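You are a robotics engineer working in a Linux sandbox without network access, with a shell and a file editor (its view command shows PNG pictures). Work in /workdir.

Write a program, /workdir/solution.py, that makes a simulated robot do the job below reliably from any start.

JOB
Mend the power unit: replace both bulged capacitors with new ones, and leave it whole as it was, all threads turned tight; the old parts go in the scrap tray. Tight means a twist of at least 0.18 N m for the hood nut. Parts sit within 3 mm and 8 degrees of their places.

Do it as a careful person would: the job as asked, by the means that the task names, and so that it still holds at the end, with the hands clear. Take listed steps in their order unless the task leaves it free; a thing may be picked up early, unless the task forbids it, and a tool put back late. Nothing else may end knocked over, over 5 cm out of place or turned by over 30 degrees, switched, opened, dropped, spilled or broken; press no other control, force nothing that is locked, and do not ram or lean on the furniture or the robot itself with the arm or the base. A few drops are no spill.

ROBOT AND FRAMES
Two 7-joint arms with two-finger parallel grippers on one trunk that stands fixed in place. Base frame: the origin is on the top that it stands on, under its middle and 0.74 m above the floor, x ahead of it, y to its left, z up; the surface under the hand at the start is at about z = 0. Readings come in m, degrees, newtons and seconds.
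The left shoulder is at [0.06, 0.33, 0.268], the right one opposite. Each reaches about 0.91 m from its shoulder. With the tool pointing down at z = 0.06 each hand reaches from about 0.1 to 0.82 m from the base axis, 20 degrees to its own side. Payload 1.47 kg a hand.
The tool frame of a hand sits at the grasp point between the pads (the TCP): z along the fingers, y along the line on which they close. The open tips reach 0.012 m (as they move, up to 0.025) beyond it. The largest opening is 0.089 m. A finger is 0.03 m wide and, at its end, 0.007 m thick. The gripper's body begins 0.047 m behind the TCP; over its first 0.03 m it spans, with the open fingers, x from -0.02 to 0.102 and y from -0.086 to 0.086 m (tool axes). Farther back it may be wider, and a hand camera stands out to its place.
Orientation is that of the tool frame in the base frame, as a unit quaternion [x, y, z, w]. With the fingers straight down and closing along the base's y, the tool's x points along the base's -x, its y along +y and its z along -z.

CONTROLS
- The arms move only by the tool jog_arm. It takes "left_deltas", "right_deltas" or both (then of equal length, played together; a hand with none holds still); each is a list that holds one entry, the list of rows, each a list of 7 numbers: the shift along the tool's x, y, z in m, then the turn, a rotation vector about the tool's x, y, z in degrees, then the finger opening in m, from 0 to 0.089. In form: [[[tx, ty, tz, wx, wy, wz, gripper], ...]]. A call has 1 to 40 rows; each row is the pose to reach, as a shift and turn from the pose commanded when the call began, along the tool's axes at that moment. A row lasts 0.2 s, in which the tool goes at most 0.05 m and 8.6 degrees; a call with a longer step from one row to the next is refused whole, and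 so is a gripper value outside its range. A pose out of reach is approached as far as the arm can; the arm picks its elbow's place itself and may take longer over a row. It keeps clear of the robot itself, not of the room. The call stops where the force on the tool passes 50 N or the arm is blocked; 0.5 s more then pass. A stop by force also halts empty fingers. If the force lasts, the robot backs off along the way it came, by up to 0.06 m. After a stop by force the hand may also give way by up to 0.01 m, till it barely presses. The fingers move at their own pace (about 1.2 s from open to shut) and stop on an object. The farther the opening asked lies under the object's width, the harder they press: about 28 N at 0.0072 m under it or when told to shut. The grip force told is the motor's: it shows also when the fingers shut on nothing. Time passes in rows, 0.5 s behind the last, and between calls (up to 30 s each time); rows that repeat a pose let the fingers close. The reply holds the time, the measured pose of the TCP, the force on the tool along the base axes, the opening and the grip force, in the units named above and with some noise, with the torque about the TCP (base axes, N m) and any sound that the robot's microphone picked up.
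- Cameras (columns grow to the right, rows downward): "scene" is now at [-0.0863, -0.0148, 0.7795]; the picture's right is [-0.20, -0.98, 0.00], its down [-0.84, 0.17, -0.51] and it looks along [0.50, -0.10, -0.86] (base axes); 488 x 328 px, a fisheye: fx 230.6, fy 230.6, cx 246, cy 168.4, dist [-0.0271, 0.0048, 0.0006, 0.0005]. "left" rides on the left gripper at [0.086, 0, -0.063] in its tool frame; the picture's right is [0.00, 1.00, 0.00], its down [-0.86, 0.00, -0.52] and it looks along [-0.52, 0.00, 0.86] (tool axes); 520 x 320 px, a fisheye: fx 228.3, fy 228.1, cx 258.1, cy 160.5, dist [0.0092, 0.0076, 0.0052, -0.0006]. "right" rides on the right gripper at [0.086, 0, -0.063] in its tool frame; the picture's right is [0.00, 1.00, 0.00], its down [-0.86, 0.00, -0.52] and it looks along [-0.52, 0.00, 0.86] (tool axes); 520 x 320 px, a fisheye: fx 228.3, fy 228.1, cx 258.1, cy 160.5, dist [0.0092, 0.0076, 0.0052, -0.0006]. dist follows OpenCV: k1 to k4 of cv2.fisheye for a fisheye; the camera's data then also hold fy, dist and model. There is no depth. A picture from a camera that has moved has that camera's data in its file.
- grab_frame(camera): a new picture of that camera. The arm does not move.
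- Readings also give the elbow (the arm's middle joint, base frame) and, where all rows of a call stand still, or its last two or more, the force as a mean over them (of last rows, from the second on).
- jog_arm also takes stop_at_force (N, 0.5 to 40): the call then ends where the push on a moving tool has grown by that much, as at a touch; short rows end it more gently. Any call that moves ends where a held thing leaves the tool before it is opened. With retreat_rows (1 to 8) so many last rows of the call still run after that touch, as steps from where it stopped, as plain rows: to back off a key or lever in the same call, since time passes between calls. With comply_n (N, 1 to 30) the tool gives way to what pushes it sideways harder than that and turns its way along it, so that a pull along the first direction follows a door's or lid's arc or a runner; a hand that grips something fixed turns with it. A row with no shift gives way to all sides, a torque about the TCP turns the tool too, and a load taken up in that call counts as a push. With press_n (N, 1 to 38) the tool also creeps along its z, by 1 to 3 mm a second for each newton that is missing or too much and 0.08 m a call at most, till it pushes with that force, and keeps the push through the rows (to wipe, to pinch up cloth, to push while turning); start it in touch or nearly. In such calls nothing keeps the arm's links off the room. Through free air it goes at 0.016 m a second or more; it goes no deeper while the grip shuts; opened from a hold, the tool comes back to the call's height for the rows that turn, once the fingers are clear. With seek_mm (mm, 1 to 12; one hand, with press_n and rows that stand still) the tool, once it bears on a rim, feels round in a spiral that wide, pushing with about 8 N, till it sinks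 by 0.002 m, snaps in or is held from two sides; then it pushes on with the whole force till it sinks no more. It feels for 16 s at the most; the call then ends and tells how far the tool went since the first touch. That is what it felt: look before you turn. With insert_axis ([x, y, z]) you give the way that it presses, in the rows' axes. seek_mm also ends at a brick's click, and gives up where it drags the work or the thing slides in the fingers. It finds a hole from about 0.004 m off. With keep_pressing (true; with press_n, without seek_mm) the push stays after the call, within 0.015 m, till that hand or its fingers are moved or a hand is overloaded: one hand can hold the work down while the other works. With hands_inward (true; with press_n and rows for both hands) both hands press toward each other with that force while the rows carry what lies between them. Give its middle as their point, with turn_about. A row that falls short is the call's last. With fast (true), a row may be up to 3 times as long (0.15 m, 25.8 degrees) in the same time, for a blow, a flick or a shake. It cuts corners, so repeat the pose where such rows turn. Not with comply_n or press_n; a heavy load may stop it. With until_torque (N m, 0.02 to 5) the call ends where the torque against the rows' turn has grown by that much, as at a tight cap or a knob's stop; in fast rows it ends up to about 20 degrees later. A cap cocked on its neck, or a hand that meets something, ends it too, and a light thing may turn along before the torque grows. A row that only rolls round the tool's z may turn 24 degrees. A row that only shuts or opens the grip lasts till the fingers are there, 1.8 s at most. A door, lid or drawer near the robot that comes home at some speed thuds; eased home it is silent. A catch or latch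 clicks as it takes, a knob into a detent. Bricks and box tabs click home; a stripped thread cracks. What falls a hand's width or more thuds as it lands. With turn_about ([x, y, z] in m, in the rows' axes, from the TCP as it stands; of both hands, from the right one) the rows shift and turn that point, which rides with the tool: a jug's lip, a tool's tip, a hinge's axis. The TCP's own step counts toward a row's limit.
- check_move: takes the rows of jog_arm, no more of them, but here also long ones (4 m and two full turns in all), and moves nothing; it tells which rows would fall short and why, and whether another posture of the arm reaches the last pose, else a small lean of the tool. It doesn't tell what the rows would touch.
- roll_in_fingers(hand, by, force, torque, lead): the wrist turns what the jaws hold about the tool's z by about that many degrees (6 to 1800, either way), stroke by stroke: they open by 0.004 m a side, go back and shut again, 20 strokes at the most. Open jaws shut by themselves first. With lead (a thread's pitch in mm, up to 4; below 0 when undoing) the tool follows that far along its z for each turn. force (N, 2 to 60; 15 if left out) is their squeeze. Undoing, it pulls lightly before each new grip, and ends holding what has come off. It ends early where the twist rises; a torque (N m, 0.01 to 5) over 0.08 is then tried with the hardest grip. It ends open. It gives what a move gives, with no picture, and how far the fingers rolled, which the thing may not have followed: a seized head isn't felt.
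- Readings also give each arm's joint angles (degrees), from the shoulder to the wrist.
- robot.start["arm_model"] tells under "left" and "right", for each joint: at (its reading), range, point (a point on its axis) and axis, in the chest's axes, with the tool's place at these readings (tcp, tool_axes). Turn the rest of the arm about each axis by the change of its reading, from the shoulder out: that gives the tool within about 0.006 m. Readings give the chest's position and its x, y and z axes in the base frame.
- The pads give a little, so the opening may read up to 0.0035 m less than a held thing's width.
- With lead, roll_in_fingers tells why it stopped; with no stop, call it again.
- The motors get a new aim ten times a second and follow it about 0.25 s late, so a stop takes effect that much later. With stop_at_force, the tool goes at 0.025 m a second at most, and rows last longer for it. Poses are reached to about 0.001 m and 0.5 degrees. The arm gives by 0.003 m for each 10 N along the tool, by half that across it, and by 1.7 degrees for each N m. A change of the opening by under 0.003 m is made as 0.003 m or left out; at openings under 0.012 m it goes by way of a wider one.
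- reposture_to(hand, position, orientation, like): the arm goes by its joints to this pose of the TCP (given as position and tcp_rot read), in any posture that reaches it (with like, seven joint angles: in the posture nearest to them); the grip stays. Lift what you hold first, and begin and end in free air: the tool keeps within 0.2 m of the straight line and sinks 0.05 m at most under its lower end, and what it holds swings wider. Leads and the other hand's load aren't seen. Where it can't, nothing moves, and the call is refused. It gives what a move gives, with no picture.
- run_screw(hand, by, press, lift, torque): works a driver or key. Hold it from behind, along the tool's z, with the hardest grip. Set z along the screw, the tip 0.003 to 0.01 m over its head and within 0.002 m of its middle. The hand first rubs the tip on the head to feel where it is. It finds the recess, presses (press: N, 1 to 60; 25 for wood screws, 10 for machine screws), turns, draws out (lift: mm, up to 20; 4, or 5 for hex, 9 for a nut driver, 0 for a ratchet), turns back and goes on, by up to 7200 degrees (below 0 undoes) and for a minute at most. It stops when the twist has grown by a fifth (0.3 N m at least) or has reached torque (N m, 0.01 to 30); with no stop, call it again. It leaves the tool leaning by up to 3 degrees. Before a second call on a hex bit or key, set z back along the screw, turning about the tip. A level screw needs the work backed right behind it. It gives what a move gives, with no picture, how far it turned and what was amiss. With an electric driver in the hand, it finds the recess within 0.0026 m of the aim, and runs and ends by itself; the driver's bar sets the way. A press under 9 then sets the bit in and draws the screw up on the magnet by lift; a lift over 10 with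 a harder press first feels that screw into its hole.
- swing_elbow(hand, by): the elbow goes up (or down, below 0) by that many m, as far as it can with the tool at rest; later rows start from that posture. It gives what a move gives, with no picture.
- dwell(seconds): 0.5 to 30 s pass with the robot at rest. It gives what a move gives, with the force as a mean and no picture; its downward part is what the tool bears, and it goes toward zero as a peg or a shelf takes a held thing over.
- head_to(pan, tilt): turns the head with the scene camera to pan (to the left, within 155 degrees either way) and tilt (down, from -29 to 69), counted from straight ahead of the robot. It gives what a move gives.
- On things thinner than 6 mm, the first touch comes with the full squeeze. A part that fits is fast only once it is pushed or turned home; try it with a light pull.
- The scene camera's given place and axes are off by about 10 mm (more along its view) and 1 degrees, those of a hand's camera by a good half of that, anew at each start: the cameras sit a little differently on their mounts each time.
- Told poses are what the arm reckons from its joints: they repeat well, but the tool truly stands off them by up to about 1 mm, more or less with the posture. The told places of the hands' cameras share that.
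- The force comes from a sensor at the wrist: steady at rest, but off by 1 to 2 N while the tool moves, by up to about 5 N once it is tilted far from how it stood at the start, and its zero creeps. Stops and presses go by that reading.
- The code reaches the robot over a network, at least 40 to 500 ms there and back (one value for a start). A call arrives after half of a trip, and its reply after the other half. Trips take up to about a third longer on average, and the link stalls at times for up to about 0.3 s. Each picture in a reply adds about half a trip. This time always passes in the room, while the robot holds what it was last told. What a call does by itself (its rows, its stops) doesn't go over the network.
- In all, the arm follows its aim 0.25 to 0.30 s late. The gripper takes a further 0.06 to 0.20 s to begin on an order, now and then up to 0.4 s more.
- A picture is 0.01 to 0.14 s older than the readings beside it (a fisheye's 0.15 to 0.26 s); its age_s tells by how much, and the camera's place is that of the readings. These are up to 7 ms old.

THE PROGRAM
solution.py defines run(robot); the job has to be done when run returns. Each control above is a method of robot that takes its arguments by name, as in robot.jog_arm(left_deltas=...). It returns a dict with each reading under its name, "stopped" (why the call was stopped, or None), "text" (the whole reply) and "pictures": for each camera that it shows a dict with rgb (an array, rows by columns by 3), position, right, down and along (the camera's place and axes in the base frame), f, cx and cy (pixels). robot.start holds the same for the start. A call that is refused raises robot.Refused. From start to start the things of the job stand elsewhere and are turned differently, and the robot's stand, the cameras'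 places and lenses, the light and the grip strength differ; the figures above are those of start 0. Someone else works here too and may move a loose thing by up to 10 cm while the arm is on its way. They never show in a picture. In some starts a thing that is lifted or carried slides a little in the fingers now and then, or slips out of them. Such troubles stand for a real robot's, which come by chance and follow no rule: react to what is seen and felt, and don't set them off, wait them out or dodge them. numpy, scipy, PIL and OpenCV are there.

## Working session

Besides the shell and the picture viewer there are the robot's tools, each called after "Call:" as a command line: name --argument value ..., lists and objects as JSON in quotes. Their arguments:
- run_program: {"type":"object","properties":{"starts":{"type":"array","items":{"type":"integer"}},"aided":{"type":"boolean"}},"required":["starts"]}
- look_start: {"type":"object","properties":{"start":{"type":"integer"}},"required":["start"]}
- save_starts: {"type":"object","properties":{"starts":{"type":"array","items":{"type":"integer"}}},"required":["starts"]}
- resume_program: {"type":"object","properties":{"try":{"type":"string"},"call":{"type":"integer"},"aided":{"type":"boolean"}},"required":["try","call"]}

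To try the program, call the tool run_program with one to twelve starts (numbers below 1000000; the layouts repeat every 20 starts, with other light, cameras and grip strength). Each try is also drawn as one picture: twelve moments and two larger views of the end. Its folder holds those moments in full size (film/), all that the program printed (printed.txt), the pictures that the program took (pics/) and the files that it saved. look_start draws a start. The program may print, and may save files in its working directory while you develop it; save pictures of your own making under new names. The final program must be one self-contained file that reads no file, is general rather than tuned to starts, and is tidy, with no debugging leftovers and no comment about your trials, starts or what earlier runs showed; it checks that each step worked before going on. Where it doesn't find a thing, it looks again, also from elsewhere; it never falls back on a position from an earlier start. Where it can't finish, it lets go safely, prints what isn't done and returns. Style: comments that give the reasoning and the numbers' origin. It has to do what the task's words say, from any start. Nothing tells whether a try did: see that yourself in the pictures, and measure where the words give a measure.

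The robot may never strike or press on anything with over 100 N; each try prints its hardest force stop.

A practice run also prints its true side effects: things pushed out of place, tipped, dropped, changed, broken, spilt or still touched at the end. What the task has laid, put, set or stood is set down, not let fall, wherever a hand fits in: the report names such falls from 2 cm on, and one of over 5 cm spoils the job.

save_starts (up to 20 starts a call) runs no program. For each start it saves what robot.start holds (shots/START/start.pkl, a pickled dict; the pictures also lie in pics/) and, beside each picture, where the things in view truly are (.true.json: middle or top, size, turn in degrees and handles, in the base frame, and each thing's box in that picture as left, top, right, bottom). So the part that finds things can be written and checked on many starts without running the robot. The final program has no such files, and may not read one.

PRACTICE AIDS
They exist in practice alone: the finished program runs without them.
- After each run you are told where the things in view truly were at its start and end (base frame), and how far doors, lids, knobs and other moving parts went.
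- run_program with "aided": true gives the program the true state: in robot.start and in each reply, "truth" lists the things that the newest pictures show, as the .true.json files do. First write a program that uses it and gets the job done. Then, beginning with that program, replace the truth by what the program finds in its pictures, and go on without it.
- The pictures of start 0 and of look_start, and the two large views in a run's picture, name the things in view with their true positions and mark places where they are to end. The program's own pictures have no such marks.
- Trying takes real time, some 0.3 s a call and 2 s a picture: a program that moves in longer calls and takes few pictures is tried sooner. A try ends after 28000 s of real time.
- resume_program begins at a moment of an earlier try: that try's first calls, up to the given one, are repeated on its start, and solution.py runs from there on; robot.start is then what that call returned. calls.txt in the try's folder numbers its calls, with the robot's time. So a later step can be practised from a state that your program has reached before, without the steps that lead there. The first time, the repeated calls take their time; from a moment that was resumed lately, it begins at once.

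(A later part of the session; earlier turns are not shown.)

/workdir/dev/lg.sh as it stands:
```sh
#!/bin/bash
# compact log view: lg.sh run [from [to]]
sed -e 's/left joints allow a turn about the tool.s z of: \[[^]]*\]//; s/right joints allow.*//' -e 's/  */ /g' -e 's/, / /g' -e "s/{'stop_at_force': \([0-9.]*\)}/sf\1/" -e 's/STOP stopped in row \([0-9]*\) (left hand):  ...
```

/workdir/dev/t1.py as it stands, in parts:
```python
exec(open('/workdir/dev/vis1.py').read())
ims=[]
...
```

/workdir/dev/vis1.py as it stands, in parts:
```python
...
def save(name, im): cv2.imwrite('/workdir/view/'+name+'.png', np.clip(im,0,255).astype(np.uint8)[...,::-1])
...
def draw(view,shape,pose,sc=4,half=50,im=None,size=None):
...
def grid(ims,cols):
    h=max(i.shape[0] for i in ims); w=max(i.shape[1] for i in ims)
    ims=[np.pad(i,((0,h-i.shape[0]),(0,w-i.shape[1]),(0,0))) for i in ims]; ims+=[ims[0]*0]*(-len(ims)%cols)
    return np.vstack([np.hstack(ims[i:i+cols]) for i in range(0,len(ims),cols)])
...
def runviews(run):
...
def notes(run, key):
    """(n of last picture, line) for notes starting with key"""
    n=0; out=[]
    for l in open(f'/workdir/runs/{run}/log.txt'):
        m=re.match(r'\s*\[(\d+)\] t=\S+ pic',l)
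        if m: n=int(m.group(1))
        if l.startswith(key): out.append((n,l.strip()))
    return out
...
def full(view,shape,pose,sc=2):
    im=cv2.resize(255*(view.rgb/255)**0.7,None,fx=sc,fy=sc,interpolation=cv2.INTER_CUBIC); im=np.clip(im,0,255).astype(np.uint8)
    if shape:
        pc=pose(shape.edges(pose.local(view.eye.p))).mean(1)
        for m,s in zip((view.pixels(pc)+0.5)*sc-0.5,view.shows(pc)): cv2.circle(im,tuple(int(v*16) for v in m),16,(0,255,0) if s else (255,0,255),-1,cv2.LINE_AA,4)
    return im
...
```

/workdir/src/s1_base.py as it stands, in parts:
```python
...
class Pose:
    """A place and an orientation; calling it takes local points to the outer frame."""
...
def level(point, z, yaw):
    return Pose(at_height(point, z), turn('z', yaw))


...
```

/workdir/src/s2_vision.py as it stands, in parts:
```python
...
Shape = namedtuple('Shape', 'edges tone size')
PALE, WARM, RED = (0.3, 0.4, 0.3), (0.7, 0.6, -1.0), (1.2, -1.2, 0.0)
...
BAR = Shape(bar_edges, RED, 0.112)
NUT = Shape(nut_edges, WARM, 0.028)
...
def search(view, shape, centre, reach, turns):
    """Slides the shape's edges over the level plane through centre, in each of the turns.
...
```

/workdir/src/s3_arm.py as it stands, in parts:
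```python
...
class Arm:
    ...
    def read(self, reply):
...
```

```bash
cd /workdir; W=200 dev/lg.sh 019_start84 40 175 | grep -v "^\* \(sight\|unit\|held\)" | cut -c1-190 | sed -n '18,200p' | grep -v "check"
```

```text
* laid right nut 0.0003
 [59] t=189.4 l1 p=[443.6 396.1 36. ] yaw=-269.8 F=[0.1 0.3 0.1] Tz=0.0 w=0.04 
 [60] t=190.7 l3 p=[443.9 396.1 86. ] yaw=90.0 F=[-0.1 0.3 0.3] Tz=0.0 w=0.04 
== 13 put the left nut back 190.7
 [61] t=193.9 l13 p=[378.1 50. 219.6] yaw=90.0 F=[0.0 0.4 0.1] Tz=0.0 w=0.04 
 [62] t=195.3 l {'hand': 'left' 'position': [0.3781891298052105 0.05069679506495302 0.21999999999999997] 'orientation': [-0.7065931432221108 0.7076200463182891 0.0 0.0] 'like': [41.276334368
 [63] t=196.7 l4 p=[398.6 90.3 207.3] yaw=-269.8 F=[0.0 0.6 0.1] Tz=0.0 w=0.04 
 [65] t=199.7 l11 p=[342.7 444. 135. ] yaw=-269.8 F=[0.2 0.1 0.2] Tz=0.0 w=0.04 
* locate left nut 0.98 [342.86 398.02 21.56] 79.18
 [67] t=201.0 l3 p=[343. 397.9 134.8] yaw=90.0 F=[0.0 0.2 0.2] Tz=0.0 w=0.04 
 [68] t=204.0 l12 sf8 p=[343. 398.4 76.2] yaw=90.0 F=[0.1 0.4 0.0] Tz=0.0 w=0.04 
* pick left nut 0.98 [342.64 397.91 21.7 ] 71.67 [ 0. -0. 1.] 2.00
 [70] t=205.4 l3 p=[342.5 392.4 65.1] yaw=89.7 lean=-10.1 F=[-0.1 0.3 0.1] Tz=0.0 w=0.04 
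 [71] t=206.4 l2 p=[342.6 393.6 64.9] yaw=89.7 lean=-10.1 F=[0.0 0.2 0.1] Tz=0.0 w=0.04 
 [72] t=208.0 l5 sf7 p=[342.7 393.8 40.6] yaw=89.8 lean=-10.0 F=[0.0 0.2 0.0] Tz=0.0 w=0.04 
 [73] t=209.2 l1 p=[342.6 393.7 40.7] yaw=89.7 lean=-10.1 F=[0.0 0.4 0.8] Tz=0.0 w=0.028 
* REF left nut 0.75 [ 2.17 1.26 29.07] [ 0.92 0. 29.29]
* gripped [ 0.92 0. 29.29]
 [75] t=211.0 l5 p=[342.7 393.2 135.5] yaw=89.7 lean=-10.1 F=[0.0 0.2 -0.3] Tz=0.0 w=0.028 
 [76] t=215.4 l19 p=[258.4 -73.4 219.5] yaw=90.0 F=[0.1 0.1 -0.2] Tz=0.0 w=0.028 
 [80] t=217.8 l8 p=[ 258.2 -158.4 135.3] yaw=-225.0 F=[0.1 0.4 -0.2] Tz=0.0 w=0.028 
 [81] t=220.4 l10 p=[ 258.1 -158.7 99.6] yaw=-225.3 lean=72.0 F=[-0.3 0.3 -0.3] Tz=0.03 w=0.028 
 [82] t=223.4 l12 sf8 p=[ 258.3 -158.4 42.3] yaw=-225.3 lean=72.0 F=[-0.2 0.3 -0.5] Tz=0.0 w=0.028 
 [83] t=224.4 l2 p=[ 258.3 -158.4 42.1] yaw=-225.1 lean=72.0 F=[-0.3 0.3 -0.4] Tz=0.01 w=0.028 
 [84] t=225.4 l2 p=[ 257. -159.5 42. ] yaw=-225.1 lean=72.0 F=[-0.1 0.3 -0.2] Tz=0.0 w=0.028 
 [85] t=227.2 l8 sf3.5 p=[ 258.5 -159.8 35.2] yaw=-225.2 lean=71.9 F=[-0.1 0.3 0.7] Tz=-0.01 w=0.028 TOUCH r6
* stood 135.00 0.0052 [-0.1 0.3 0.7]
 [86] t=228.2 l1 p=[ 258.2 -159. 35.1] yaw=-225.2 lean=71.9 F=[0.3 0.5 1.0] Tz=-0.01 w=0.0355 
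 [87] t=229.4 l3 p=[ 257.8 -158.6 105. ] yaw=-225.2 lean=71.9 F=[0.0 0.2 0.1] Tz=0.0 w=0.0355 
 [88] t=232.1 l10 p=[ 257.8 -159.6 134.5] yaw=-225.2 F=[0.2 0.2 0.2] Tz=0.0 w=0.0355 
 [89] t=234.3 l8 p=[ 278.6 -131.1 134.9] yaw=89.7 F=[0.0 0.2 -0.1] Tz=0.0 w=0.0355 
* locate left nut 0.67 [ 283.93 -189.01 29.39] 144.28
 [91] t=235.9 l4 p=[ 278.3 -141. 179.7] yaw=89.8 F=[-0.1 0.4 0.0] Tz=-0.01 w=0.0355 
 [93] t=239.2 l4 p=[ 282.9 -138.5 134.9] yaw=89.8 F=[0.1 0.4 0.1] Tz=0.0 w=0.0355 
* locate left nut 0.99 [ 282.48 -185.77 22.9 ] -10.62
 [95] t=240.5 l3 p=[ 282.5 -185.9 134.7] yaw=89.8 F=[-0.1 0.2 0.2] Tz=0.01 w=0.0395 
 [96] t=243.5 l12 sf8 p=[ 282.3 -185.9 76.7] yaw=89.8 F=[0.0 0.3 0.2] Tz=0.0 w=0.0395 
* pick left nut 0.74 [ 282.73 -184.33 17.63] -11.79 [-0. 0. 1.] 1.47
 [98] t=244.9 l3 p=[ 282.7 -189.1 60.9] yaw=89.7 lean=-10.0 F=[0.0 0.2 0.2] Tz=0.0 w=0.0395 
 [99] t=246.6 l5 sf7 p=[ 282.9 -190. 46.2] yaw=89.7 lean=-10.1 F=[-0.4 0.2 1.0] Tz=0.01 w=0.0395 TOUCH r5
put back: the fingers met something on the way down
 [100] t=247.8 l3 p=[ 282.4 -189.3 135.6] yaw=89.7 lean=-9.9 F=[0.2 0.3 0.2] Tz=0.0 w=0.0395 
 [101] t=249.0 l3 p=[ 282.7 -188.8 135.2] yaw=89.8 F=[0.1 0.1 0.0] Tz=0.01 w=0.0395 
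 [102] t=251.4 l9 p=[398.5 90.7 207.2] yaw=90.0 F=[0.0 -0.1 0.1] Tz=0.0 w=0.0395 
 [104] t=253.8 l8 p=[ 282.5 -138.6 134.4] yaw=89.9 F=[0.1 0.4 0.3] Tz=0.01 w=0.0395 
* locate left nut 0.0943 [ 296.56 -173.89 24.07] -20.04
 [106] t=255.3 l4 p=[ 282.3 -148.3 179.3] yaw=89.9 F=[0.0 0.0 -0.1] Tz=0.0 w=0.0395 
 [108] t=258.8 l5 p=[ 351.9 -185.4 134.9] yaw=89.9 F=[0.1 0.2 0.0] Tz=0.0 w=0.0395 
* locate left nut 0.99 [ 351.41 -232.38 21.77] 3.01
 [110] t=260.1 l3 p=[ 351.2 -232.6 134.7] yaw=89.9 F=[0.0 0.2 0.0] Tz=0.0 w=0.0395 
 [111] t=263.1 l12 sf8 p=[ 351.8 -232.5 76.3] yaw=89.9 F=[-0.1 0.4 0.1] Tz=0.01 w=0.0395 
* pick left nut 0.98 [ 351.43 -232.18 20.73] 6.88 [-0. 0. 1.] 0.30
 [113] t=264.4 l2 p=[ 351.2 -232.6 60.2] yaw=89.9 F=[-0.3 0.3 0.1] Tz=0.0 w=0.0395 
 [114] t=266.0 l5 sf7 p=[ 351.1 -232.9 35.3] yaw=89.9 F=[0.2 0.2 0.4] Tz=0.01 w=0.0395 
 [115] t=267.4 l1 p=[ 351.3 -233. 35.6] yaw=89.9 F=[0.2 0.1 0.8] Tz=0.0 w=0.028 
* REF left nut 0.82 [ 0.25 1.22 14.87] [-0.82 0. 14.87]
* gripped [-0.82 0. 14.87]
 [117] t=272.3 l21 p=[398.8 197.4 133.9] yaw=89.9 F=[0.1 0.2 -0.4] Tz=0.01 w=0.028 
 [118] t=273.3 l2 p=[398.1 197.6 125.7] yaw=89.9 F=[-0.1 0.3 -0.1] Tz=0.01 w=0.028 
 [120] t=274.4 l2 p=[399.3 199.8 122.5] yaw=89.9 F=[-0.1 0.1 -0.2] Tz=0.0 w=0.028 
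 [121] t=275.4 l2 sf4 p=[399.2 199.5 118.8] yaw=89.9 F=[0.0 0.2 0.0] Tz=0.01 w=0.028 
 [122] t=277.2 l6 sf3.5 p=[399. 199.1 110.4] yaw=89.9 F=[0.2 0.1 0.3] Tz=0.0 w=0.028 TOUCH r6
* sunk [-0.25 -0.83 -0.47] [0.2 0.1 0.3]
* TRIAL left nut (0 0 0) True servo [ 0.13 -0.05] 0.002225 end [0.83 0.25 0.47] 0.002282 [0.2 0.1 0.3] 2.80
 [123] t=278.6 l4 sf25 p=[399. 199.6 125.8] yaw=89.9 F=[0.0 0.3 -0.5] Tz=0.0 w=0.028 
 [124] t=279.6 l2 p=[399.2 199.7 125.7] yaw=89.9 F=[0.1 0.1 -0.4] Tz=0.0 w=0.028 
 [126] t=280.8 l2 p=[396. 198. 123.5] yaw=89.9 F=[0.0 0.4 -0.3] Tz=0.01 w=0.028 
 [127] t=281.8 l2 p=[396. 198.1 123.5] yaw=89.9 F=[-0.1 0.1 -0.1] Tz=0.01 w=0.028 
 [128] t=283.1 l2 sf4 p=[396. 198.3 118.9] yaw=89.9 F=[-0.1 0.4 0.2] Tz=0.0 w=0.028 TOUCH r2
* sunk [-0.07 -0.03 8.03] [-0.1 0.4 0.2]
 [129] t=285.6 l2 {'press_n': 8 'seek_mm': 3} p=[395.7 199.9 110.3] yaw=89.8 lean=-0.3 F=[0.3 0.6 0.5] Tz=0.02 w=0.028 STOP stopped in row 2 (left hand): it sank and bears again or is held f
* sought [-0.37 1.57 -0.57] [0.3 0.6 0.5]
* TRIAL left nut (2 0 0) True servo [0.23 0.07] 0.002225 end [0.43 0.38 0.57] -0.07887 [0.3 0.6 0.5] 3.80
 [130] t=287.0 l4 sf25 p=[395.5 199.6 126.4] yaw=89.8 lean=-0.3 F=[0.0 0.3 -0.7] Tz=-0.01 w=0.028 
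 [131] t=288.0 l2 p=[395.5 199.8 126.2] yaw=89.8 F=[0.0 0.1 -0.5] Tz=-0.01 w=0.028 
 [133] t=289.2 l2 p=[391.8 200.8 122.8] yaw=89.8 F=[0.1 0.1 -0.3] Tz=-0.01 w=0.028 
 [134] t=290.2 l2 p=[392. 200.7 123. ] yaw=89.8 F=[0.0 0.1 -0.2] Tz=-0.01 w=0.028 
 [135] t=291.2 l2 sf4 p=[392.7 200.2 119. ] yaw=89.8 lean=-0.3 F=[0.1 0.2 0.1] Tz=0.0 w=0.028 
 [136] t=293.0 l6 sf3.5 p=[393.3 200.3 110.4] yaw=89.8 lean=-0.3 F=[0.8 0.3 0.8] Tz=0.02 w=0.028 TOUCH r6
* sunk [ 1. -0.3 -0.48] [0.8 0.3 0.8]
* TRIAL left nut (0 2 0) True servo [-0.1 0.3] -0.0787 end [0.3 1. 0.48] -0.07887 [0.8 0.3 0.8] 2.80
 [137] t=294.4 l4 sf25 p=[389. 199.5 118.8] yaw=89.7 lean=-0.3 F=[0.4 -5.8 -13.8] Tz=0.01 w=0.028 
 [138] t=295.4 l2 p=[391.3 200.1 119.3] yaw=89.8 lean=-0.5 F=[-0.6 -2.6 -12.3] Tz=-0.02 w=0.028 
 [139] t=296.4 l2 p=[394.8 200.7 126.4] yaw=-269.8 F=[-2.1 8.6 -2.6] Tz=-0.04 w=0.028 
put back: the unit has moved
 [141] t=300.8 l18 p=[ 357.1 -230.4 192.9] yaw=-269.8 F=[-0.2 0.2 -0.3] Tz=0.0 w=0.028 
 [142] t=301.8 l2 p=[ 353.1 -231.2 185.6] yaw=89.7 F=[-0.1 0.3 -0.3] Tz=0.0 w=0.028 
 [143] t=307.8 l27 sf8 p=[ 353.4 -231.3 51.2] yaw=89.7 F=[-0.3 0.2 -0.1] Tz=0.0 w=0.028 
 [144] t=309.9 l11 sf4 p=[ 352.9 -231.9 36.2] yaw=89.7 F=[-0.4 0.8 0.8] Tz=0.0 w=0.028 TOUCH r8
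 [145] t=311.2 l1 p=[ 352.8 -231.3 36.5] yaw=89.7 F=[-0.1 0.2 0.1] Tz=0.0 w=0.038 
 [146] t=312.6 l4 p=[ 353. -231.2 135.3] yaw=89.7 F=[-0.3 0.4 0.1] Tz=0.0 w=0.038 
 [147] t=315.2 l10 p=[396. 91.5 206.5] yaw=-268.9 F=[0.0 0.0 0.1] Tz=0.01 w=0.038 
 [149] t=316.6 l3 p=[397. 97.4 206.6] yaw=-269.4 F=[-0.1 -0.1 0.0] Tz=0.0 w=0.038 
 [151] t=319.2 l9 p=[ 351.9 -186.6 134.9] yaw=89.9 F=[-0.1 0.3 0.0] Tz=-0.01 w=0.038 
* locate left nut 0.99 [ 351.95 -230.64 21.44] 1.08
 [153] t=321.0 l2 p=[ 352. -230.8 134.7] yaw=89.8 F=[-0.2 0.2 0.1] Tz=0.0 w=0.0408 
 [154] t=324.0 l12 sf8 p=[ 352.3 -231.5 75.7] yaw=89.8 F=[-0.1 0.2 0.2] Tz=-0.01 w=0.0408 
* pick left nut 0.98 [ 352.01 -230.77 21.38] -2.51 [0. 0. 1.] 0.36
 [156] t=325.2 l2 p=[ 352.1 -231.5 61.3] yaw=89.8 F=[-0.2 0.1 -0.1] Tz=-0.01 w=0.0408 
 [157] t=326.2 l2 p=[ 352.1 -231.4 61.2] yaw=89.8 F=[0.0 0.3 -0.1] Tz=0.0 w=0.0408 
 [158] t=327.8 l5 sf7 p=[ 351.7 -230.9 35.4] yaw=89.8 F=[-0.1 0.1 0.2] Tz=0.0 w=0.0408 
 [159] t=329.2 l1 p=[ 351.7 -231. 35.6] yaw=89.8 F=[-0.1 -0.1 0.6] Tz=0.0 w=0.028 
* REF left nut 0.80 [ 1.15 1.27 14.23] [-0.23 0. 14.22]
* gripped [-0.23 0. 14.22]
 [161] t=334.2 l21 p=[395.2 206. 132.2] yaw=89.8 F=[-0.2 0.1 0.0] Tz=0.01 w=0.028 
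 [162] t=335.2 l2 p=[395.2 205.6 124.6] yaw=89.8 F=[-0.2 0.2 -0.6] Tz=0.0 w=0.028 
 [164] t=336.4 l2 p=[397.2 207. 121.6] yaw=89.8 F=[-0.1 0.1 -0.3] Tz=0.0 w=0.028 
 [165] t=337.4 l2 p=[396.2 207.1 121.6] yaw=89.8 F=[-0.2 0.2 -0.3] Tz=-0.01 w=0.028 
 [166] t=338.4 l2 sf4 p=[396.4 206.4 118.9] yaw=89.8 F=[-0.9 -1.2 2.5] Tz=0.0 w=0.028 
 [167] t=339.4 l6 sf3.5 p=[396.1 206.3 118.7] yaw=89.8 F=[-1.1 -0.6 1.2] Tz=0.0 w=0.028 TOUCH r3
* sunk [ 0.09 -0.79 8.48] [-1.1 -0.6 1.2]
 [168] t=342.3 l2 {'press_n': 8 'seek_mm': 3} p=[395.3 205.6 110.4] yaw=89.8 F=[0.9 -0.3 1.0] Tz=-0.01 w=0.028 STOP stopped in row 2 (left hand): it sank and bears again or is held from two 
* sought [-0.71 -1.49 0.18] [ 0.9 -0.3 1. ]
* TRIAL left nut (0 0 0) True servo [-0.01 -0.19] -0.07887 end [ 1.5 0.71 -0.18] -0.07887 [ 0.9 -0.3 1. ] 4.90
 [169] t=343.5 l3 sf25 p=[391.7 204.8 118.1] yaw=89.7 F=[0.0 -5.1 -13.4] Tz=-0.02 w=0.028 
 [170] t=344.5 l2 p=[392.5 205.9 118.5] yaw=89.6 F=[0.0 -4.8 -13.0] Tz=-0.02 w=0.028 
 [171] t=345.5 l2 p=[395.7 207.5 124.5] yaw=89.8 F=[0.1 -5.3 -13.8] Tz=-0.02 w=0.028 
put back: the unit has moved
 [173] t=348.1 l18 p=[380.6 -1.9 192.7] yaw=-269.8 F=[0.0 0.1 0.5] Tz=-0.01 w=0.0 STOP stopped in row 10 (left hand): the held thing left the tool; the commanded pose is now the heard: thud
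setting down: the part slipped out of the fingers
 [174] t=349.1 l1 p=[380.9 -2.1 192.7] yaw=-269.9 F=[-0.1 0.2 0.0] Tz=-0.01 w=0.01 
Traceback (most recent call last):
<run_path>.Moved: the unit has moved
END Moved the unit has moved 349.1
```

```bash
cd /workdir; cat > dev/t3.py <<'E'
exec(open('/workdir/dev/vis1.py').read())
ims=[]
N=Shape(lambda e: NUT.edges(e)[:1],WARM,0.028)
for r in ('019_start84','019_start81','019_start87','019_start90'):
    vs=runviews(r)
    L=notes(r,'* locate left nut')+notes(r,'* pick left nut'); L.sort()
    print(r)
    k=0
    for n,l in L[2:9]:
        print('  ',n,l)
        p=np.array([float(x) for x in re.search(r'\[([^\]]*)\]',l).group(1).split()])/1000
        ims.append(draw(vs[n],N,Pose(p),half=40,size=220)); k+=1
    ims+=[ims[0]*0]*(7-k)
    for n,l in notes(r,'* stood'): print('  ',l)
save('a',grid(ims,7))
E
python3 dev/t3.py
```

```text
019_start84
   90 * locate left nut 0.67 [ 283.93 -189.01   29.39] 144.28
   94 * locate left nut 0.99 [ 282.48 -185.77   22.9 ] -10.62
   97 * pick left nut 0.74 [ 282.73 -184.33   17.63] -11.79 [-0.  0.  1.] 1.47
   105 * locate left nut 0.0943 [ 296.56 -173.89   24.07] -20.04
   109 * locate left nut 0.99 [ 351.41 -232.38   21.77] 3.01
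   112 * pick left nut 0.98 [ 351.43 -232.18   20.73] 6.88 [-0.  0.  1.] 0.30
   152 * locate left nut 0.99 [ 351.95 -230.64   21.44] 1.08
   * stood 135.00 0.0052 [-0.1  0.3  0.7]
019_start81
   85 * locate left nut 0.76 [ 284.3  -208.19   28.6 ] -176.24
   88 * pick left nut 0.64 [ 284.15 -207.34   22.37] 136.14 [ 0.84 -0.53  0.07] 3.41
   96 * locate left nut 0.78 [ 284.54 -207.78   28.09] 165.68
   99 * pick left nut 0.65 [ 284.17 -207.18   22.7 ] -146.15 [ 0.85 -0.53  0.07] 3.40
   107 * locate left nut 0.77 [ 284.38 -207.89   29.53] 162.78
   110 * pick left nut 0.67 [ 284.14 -206.9    22.51] 74.18 [ 0.85 -0.52  0.07] 3.97
   * stood 150.00 0.0019 [-0.5 -0.1  0.5]
019_start87
   85 * locate left nut 0.72 [280.21 -83.56  23.19] 117.41
   88 * pick left nut 0.61 [280.21 -83.31  22.08] 93.59 [ 0.88 -0.47  0.1 ] 3.27
   95 * locate left nut 0.72 [278.96 -82.12  20.52] -110.99
   98 * pick left nut 0.77 [278.75 -82.42  21.41] 66.43 [ 0.91 -0.42 -0.01] 2.13
   117 * locate left nut 0.98 [251.27 -92.9   27.  ] -8.96
   120 * pick left nut 0.95 [251.46 -91.54  19.98] -13.95 [-0.  0.  1.] 0.92
   140 * locate left nut 0.49 [ 264.3  -104.33   25.33] 154.01
   * stood 150.00 0.0001 [ 0.1 -0.2  1. ]
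   * stood 135.00 0.0004 [ 0.2 -0.2  0.7]
   * stood 135.00 0.0003 [ 0.3 -0.2  0.8]
   * stood 135.00 0.0002 [ 0.2 -0.1  1.1]
019_start90
   87 * locate left nut 0.66 [ 281.55 -145.69   25.31] -157.92
   91 * locate left nut 0.99 [ 280.72 -144.09   25.35] 9.46
   98 * locate left nut 0.04111 [ 291.93 -155.23   23.56] 14.57
   102 * locate left nut 0.63 [ 283.56 -223.88   21.82] 30.06
   104 * locate left nut 0.62 [ 283.54 -224.89   24.68] 29.25
   108 * locate left nut 0.99 [ 283.5  -222.52   23.36] -3.78
   111 * pick left nut 0.98 [ 283.56 -222.29   21.52] -4.89 [-0. -0.  1.] 0.40
   * stood 135.00 0.0047 [0.4 0.5 1.3]
```

View /workdir/view/a.png

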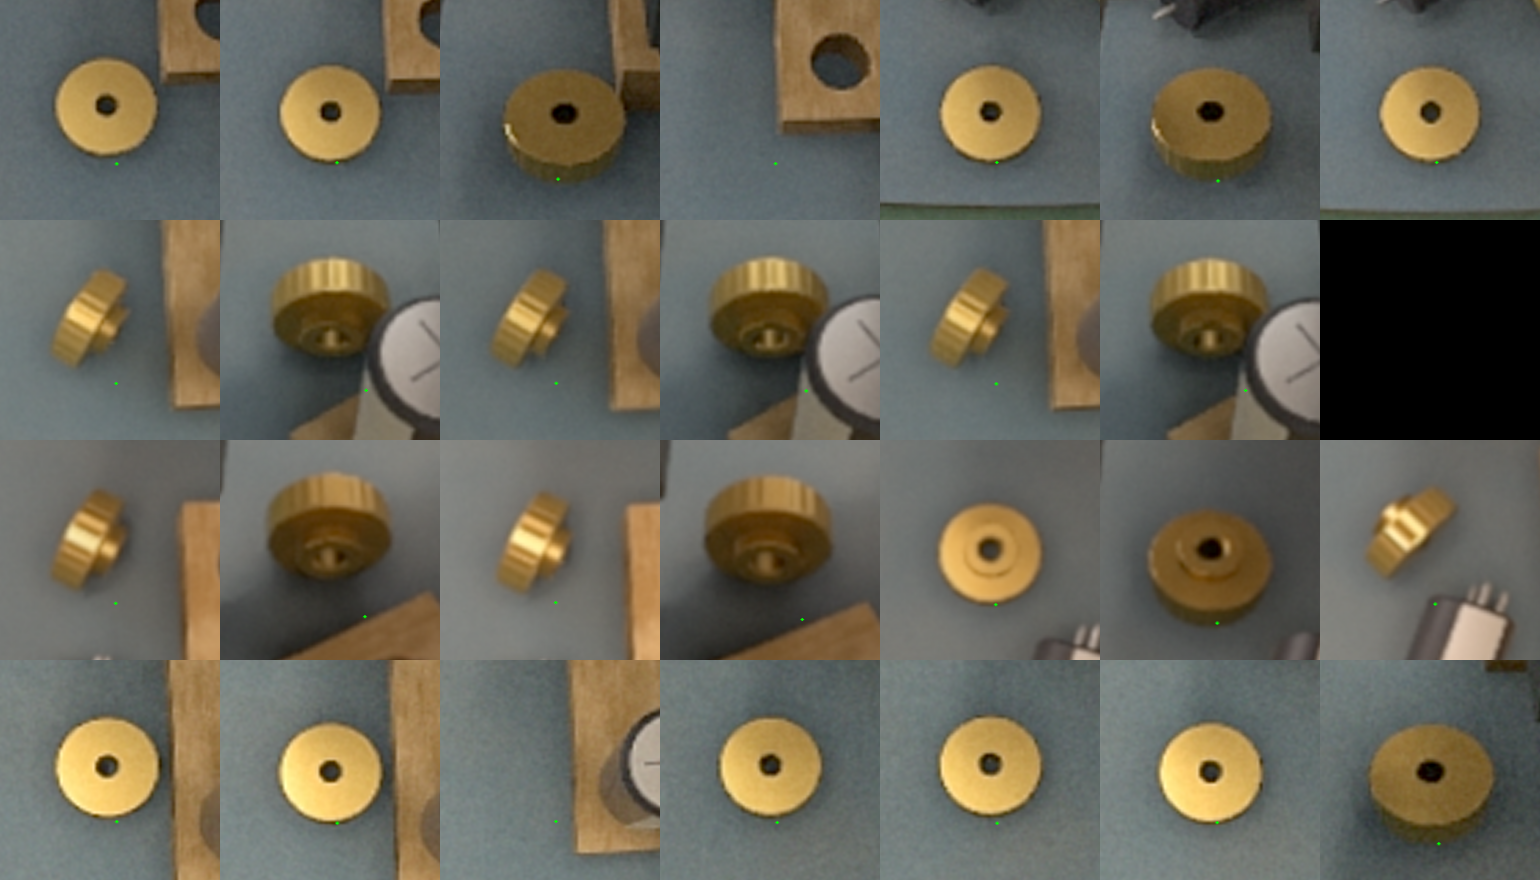

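```bash
cd /workdir; W=170 dev/lg.sh 019_start80 60 | head -40; echo; W=170 dev/lg.sh 019_start86 22 48; echo; grep -n "clamp bar" runs/019_start88/log.txt | head -12
```

```text
 [60] t=199.2 l3 p=[443.4 395.5 86. ] yaw=89.8 F=[-0.2 0.3 0.1] Tz=0.01 w=0.04 
== 4 take the hood off 199.2
 [61] t=202.4 l13 p=[376.4 49.7 219.8] yaw=89.8 F=[-0.2 0.1 0.4] Tz=0.01 w=0.04 
 [62] t=203.8 l {'hand': 'left' 'position': [0.3769597830068515 0.050069783609849004 0.22] 'orientation': [-0.7060342082440988 0.7081777296619323 0.0 0.0] 'like': [41.450
 [63] t=206.2 l9 p=[392.5 330.7 219.8] yaw=89.8 F=[-0.1 0.2 0.1] Tz=0.02 w=0.04 
 [65] t=208.6 l8 p=[396.9 81.6 167. ] yaw=89.8 F=[-0.1 0.1 0.3] Tz=0.01 w=0.04 
* locate hood 0.89 [396.6 100.81 76.84] -0.07542
 [67] t=210.0 l3 p=[396. 100.5 144.7] yaw=89.8 F=[0.0 0.3 0.3] Tz=0.01 w=0.04 
* pick hood 0.86 [396.48 100.5 77. ] -0.11 [0. 0. 1.] 0.57
 [69] t=211.3 l2 p=[396.4 100.3 130.1] yaw=89.8 F=[-0.4 0.5 0.0] Tz=0.02 w=0.04 
 [70] t=212.9 l5 sf7 p=[396.2 100.7 105. ] yaw=89.8 F=[-0.4 0.3 0.5] Tz=0.02 w=0.04 
 [71] t=214.3 l1 p=[396.9 101. 105.2] yaw=89.8 F=[2.2 0.6 0.6] Tz=0.01 w=0.016 
* REF hood 0.75 [ 2.19 0.74 28.18] [ 0.5 0. 28.19]
* gripped [ 0.5 0. 28.19]
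 [73] t=217.9 l14 sf12 p=[396.2 100.6 174.9] yaw=89.9 F=[-0.5 0.1 -2.1] Tz=0.01 w=0.016 
 [74] t=221.1 l13 p=[392.3 305. 185. ] yaw=-180.2 F=[-0.4 0.6 -2.5] Tz=0.01 w=0.016 
 [75] t=224.2 l17 sf8 p=[392.5 304.9 118.8] yaw=-180.5 F=[0.0 0.5 0.3] Tz=0.02 w=0.0 STOP stopped in row 14 (left hand): the held thing left the tool; the commanded pose 
take off: the part slipped out of the fingers
 [76] t=225.6 l1 p=[392.3 304.9 118.6] yaw=-180.5 F=[-0.1 0.5 0.2] Tz=0.01 w=0.01 
 [77] t=226.6 l2 p=[392.2 305. 135.2] yaw=-180.3 F=[-0.3 0.2 0.3] Tz=0.01 w=0.01 
 [78] t=229.8 l13 p=[392.9 330.5 220.5] yaw=89.8 F=[-0.4 0.3 0.0] Tz=0.01 w=0.01 
 [80] t=233.3 l13 p=[366.8 305.1 219.9] yaw=-180.2 lean=0.3 F=[-0.4 0.1 0.3] Tz=0.02 w=0.01 
take off: there is no room to lay a part down
 [82] t=236.8 l13 p=[392.4 330.9 219.9] yaw=89.8 F=[-0.5 0.1 0.0] Tz=0.01 w=0.01 
 [84] t=240.4 l13 p=[367.1 305.1 220.2] yaw=-180.3 F=[-0.3 0.3 0.3] Tz=0.01 w=0.01 
take off: there is no room to lay a part down
Traceback (most recent call last):
<run_path>.Trouble: there is no room to lay a part down
END Trouble there is no room to lay a part down 240.4

 [22] t=57.4 l26 p=[348.7 298.1 107. ] yaw=-31.6 F=[3.9 -0.9 0.1] Tz=-0.02 w=0.0279 
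 [23] t=64.4 l26 p=[348.4 298.4 107.6] yaw=-31.1 F=[0.6 -0.5 0.6] Tz=-0.01 w=0.0279 
 [24] t=71.6 l26 p=[348.4 298.1 108.7] yaw=-31.9 F=[0.2 -0.8 0.5] Tz=0.01 w=0.0279 
 [25] t=78.9 l26 p=[348.6 298.2 109.3] yaw=-31.3 F=[3.0 -0.7 0.0] Tz=-0.02 w=0.0279 
 [26] t=85.9 l26 p=[348.5 298. 110. ] yaw=-31.0 F=[3.4 -0.9 0.0] Tz=-0.01 w=0.0279 
 [27] t=93.3 l26 p=[348.3 298.4 111.1] yaw=-31.9 F=[-0.1 -0.3 0.5] Tz=-0.01 w=0.0279 
 [28] t=94.7 l4 sf5 p=[348.2 298.4 111.1] yaw=-31.9 F=[-0.2 -0.1 0.0] Tz=0.01 w=0.0279 TOUCH r3
 [29] t=101.8 l26 p=[347.9 298.7 110.3] yaw=-31.5 lean=-0.3 F=[-0.1 -0.1 -0.2] Tz=0.01 w=0.0279 
 [30] t=103.3 l4 sf5 p=[348.1 298.4 116.8] yaw=-31.7 F=[-0.1 -0.4 -0.7] Tz=0.0 w=0.0279 
 [31] t=104.5 l2 sf12 p=[348. 298.2 123.3] yaw=-31.7 lean=-0.3 F=[0.1 -0.3 -0.5] Tz=0.01 w=0.0279 
 [32] t=106.1 l28 p=[339.9 327.3 135. ] yaw=-62.2 F=[0.0 -0.2 -0.1] Tz=0.0 w=0.0 STOP stopped in row 5 (left hand): the held thing left the tool; the commanded pose is no
take off: the part slipped out of the fingers
 [33] t=107.6 l1 p=[340. 327.3 135.1] yaw=-62.2 F=[0.0 -0.3 -0.1] Tz=0.01 w=0.0099 
 [34] t=113.7 l27 p=[292.1 522.1 219.8] yaw=-269.6 F=[0.0 -0.2 -0.1] Tz=0.0 w=0.0099 
 [35] t=114.9 l2 p=[294.1 521.3 219.8] yaw=89.8 F=[-0.1 -0.3 -0.2] Tz=0.0 w=0.0099 
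 [37] t=117.2 l6 p=[339.9 379.4 210.3] yaw=89.8 F=[-0.2 -0.1 -0.1] Tz=0.0 w=0.0099 
* locate left nut 0.09463 [343.86 327.49 120.3 ] -63.24
 [39] t=119.0 l3 p=[339.8 358.1 179.8] yaw=89.8 F=[0.1 -0.1 -0.1] Tz=0.01 w=0.0099 
 [41] t=122.8 l4 p=[347.7 388.3 134.7] yaw=89.8 F=[0.1 -0.3 0.1] Tz=0.01 w=0.0099 
* locate left nut 0.99 [347.43 341.92 20.45] -15.11
== 3 take the right nut off 122.8
 [43] t=125.2 l6 p=[393.4 521.6 219.9] yaw=89.9 F=[0.1 -0.3 -0.1] Tz=0.01 w=0.0099 
 [45] t=128.7 l12 p=[347.2 101.9 134.3] yaw=89.9 F=[0.2 0.0 0.0] Tz=0.01 w=0.0401 
* unit 0.51 [-0. 0.04 -0. ] 0.03189
 [47] t=130.2 l2 p=[347.3 101.8 128.1] yaw=89.9 F=[0.0 -0.4 0.1] Tz=0.02 w=0.0401 
 [48] t=131.4 l2 p=[347.3 101.7 128.3] yaw=89.9 F=[-0.1 -0.3 0.0] Tz=0.01 w=0.0401 

94:== 5 take the clamp bar off 237.4
99:* locate clamp bar 0.94 [348.81 147.43  75.4 ] -0.09359
102:* pick clamp bar 0.95 [348.65 148.59  74.77] -0.10 [-0. -0.  1.] 2.34
108:* REF clamp bar 0.87 [-18.62  -0.42  18.1 ] [-17.72   0.    18.1 ]
114:* laid clamp bar 9.539e-05
117:== 11 put the clamp bar back 266.8
123:* locate clamp bar 0.97 [351.52 489.4    3.57] 89.87
127:* pick clamp bar 0.82 [351.1  484.02  16.02] 89.60 [ 0. -0.  1.] 2.73
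133:* REF clamp bar 0.91 [-25.82  -0.49  18.7 ] [-18.11   0.    18.68]
145:* TRIAL clamp bar (0, 0, 0) True servo [0.17 0.36] -0.01977 end [-1.83 -0.74  0.17] -0.01908 [-0.2 -0.5  0.7] 9.20
157:* TRIAL clamp bar (2, 0, 0) True servo [0.35 0.26] 0.06435 end [-0.46 -1.03  0.07] 0.06383 [ 0.  -0.3  0.4] 6.90
168:* TRIAL clamp bar (0, 2, 0) True servo [-0.18 -0.35] 0.0392 end [-0.89 -0.75  0.27] -0.12 [-0.5  0.   1. ] 6.10
```

```bash
cd /workdir; cat > dev/t3.py <<'E'
exec(open('/workdir/dev/vis1.py').read())
ims=[]
for r in ('019_start80','019_start86'):
    vs=runviews(r); ns=sorted(vs)[-2:]
    for n in ns: ims.append(full(vs[n],None,None,1.4))
r='019_start88'; vs=runviews(r)
L=notes(r,'* locate clamp')+notes(r,'* pick clamp'); L.sort()
for n,l in L[2:4]:
    p=np.array([float(x) for x in re.search(r'\[([^\]]*)\]',l).group(1).split()])/1000
    yaw=float(l.split(']')[1].split()[0])
    ims.append(full(vs[n],BAR,level(p,p[2],yaw),1.4))
save('a',grid(ims,2))
E
python3 dev/t3.py
```

```text
(no output)
```

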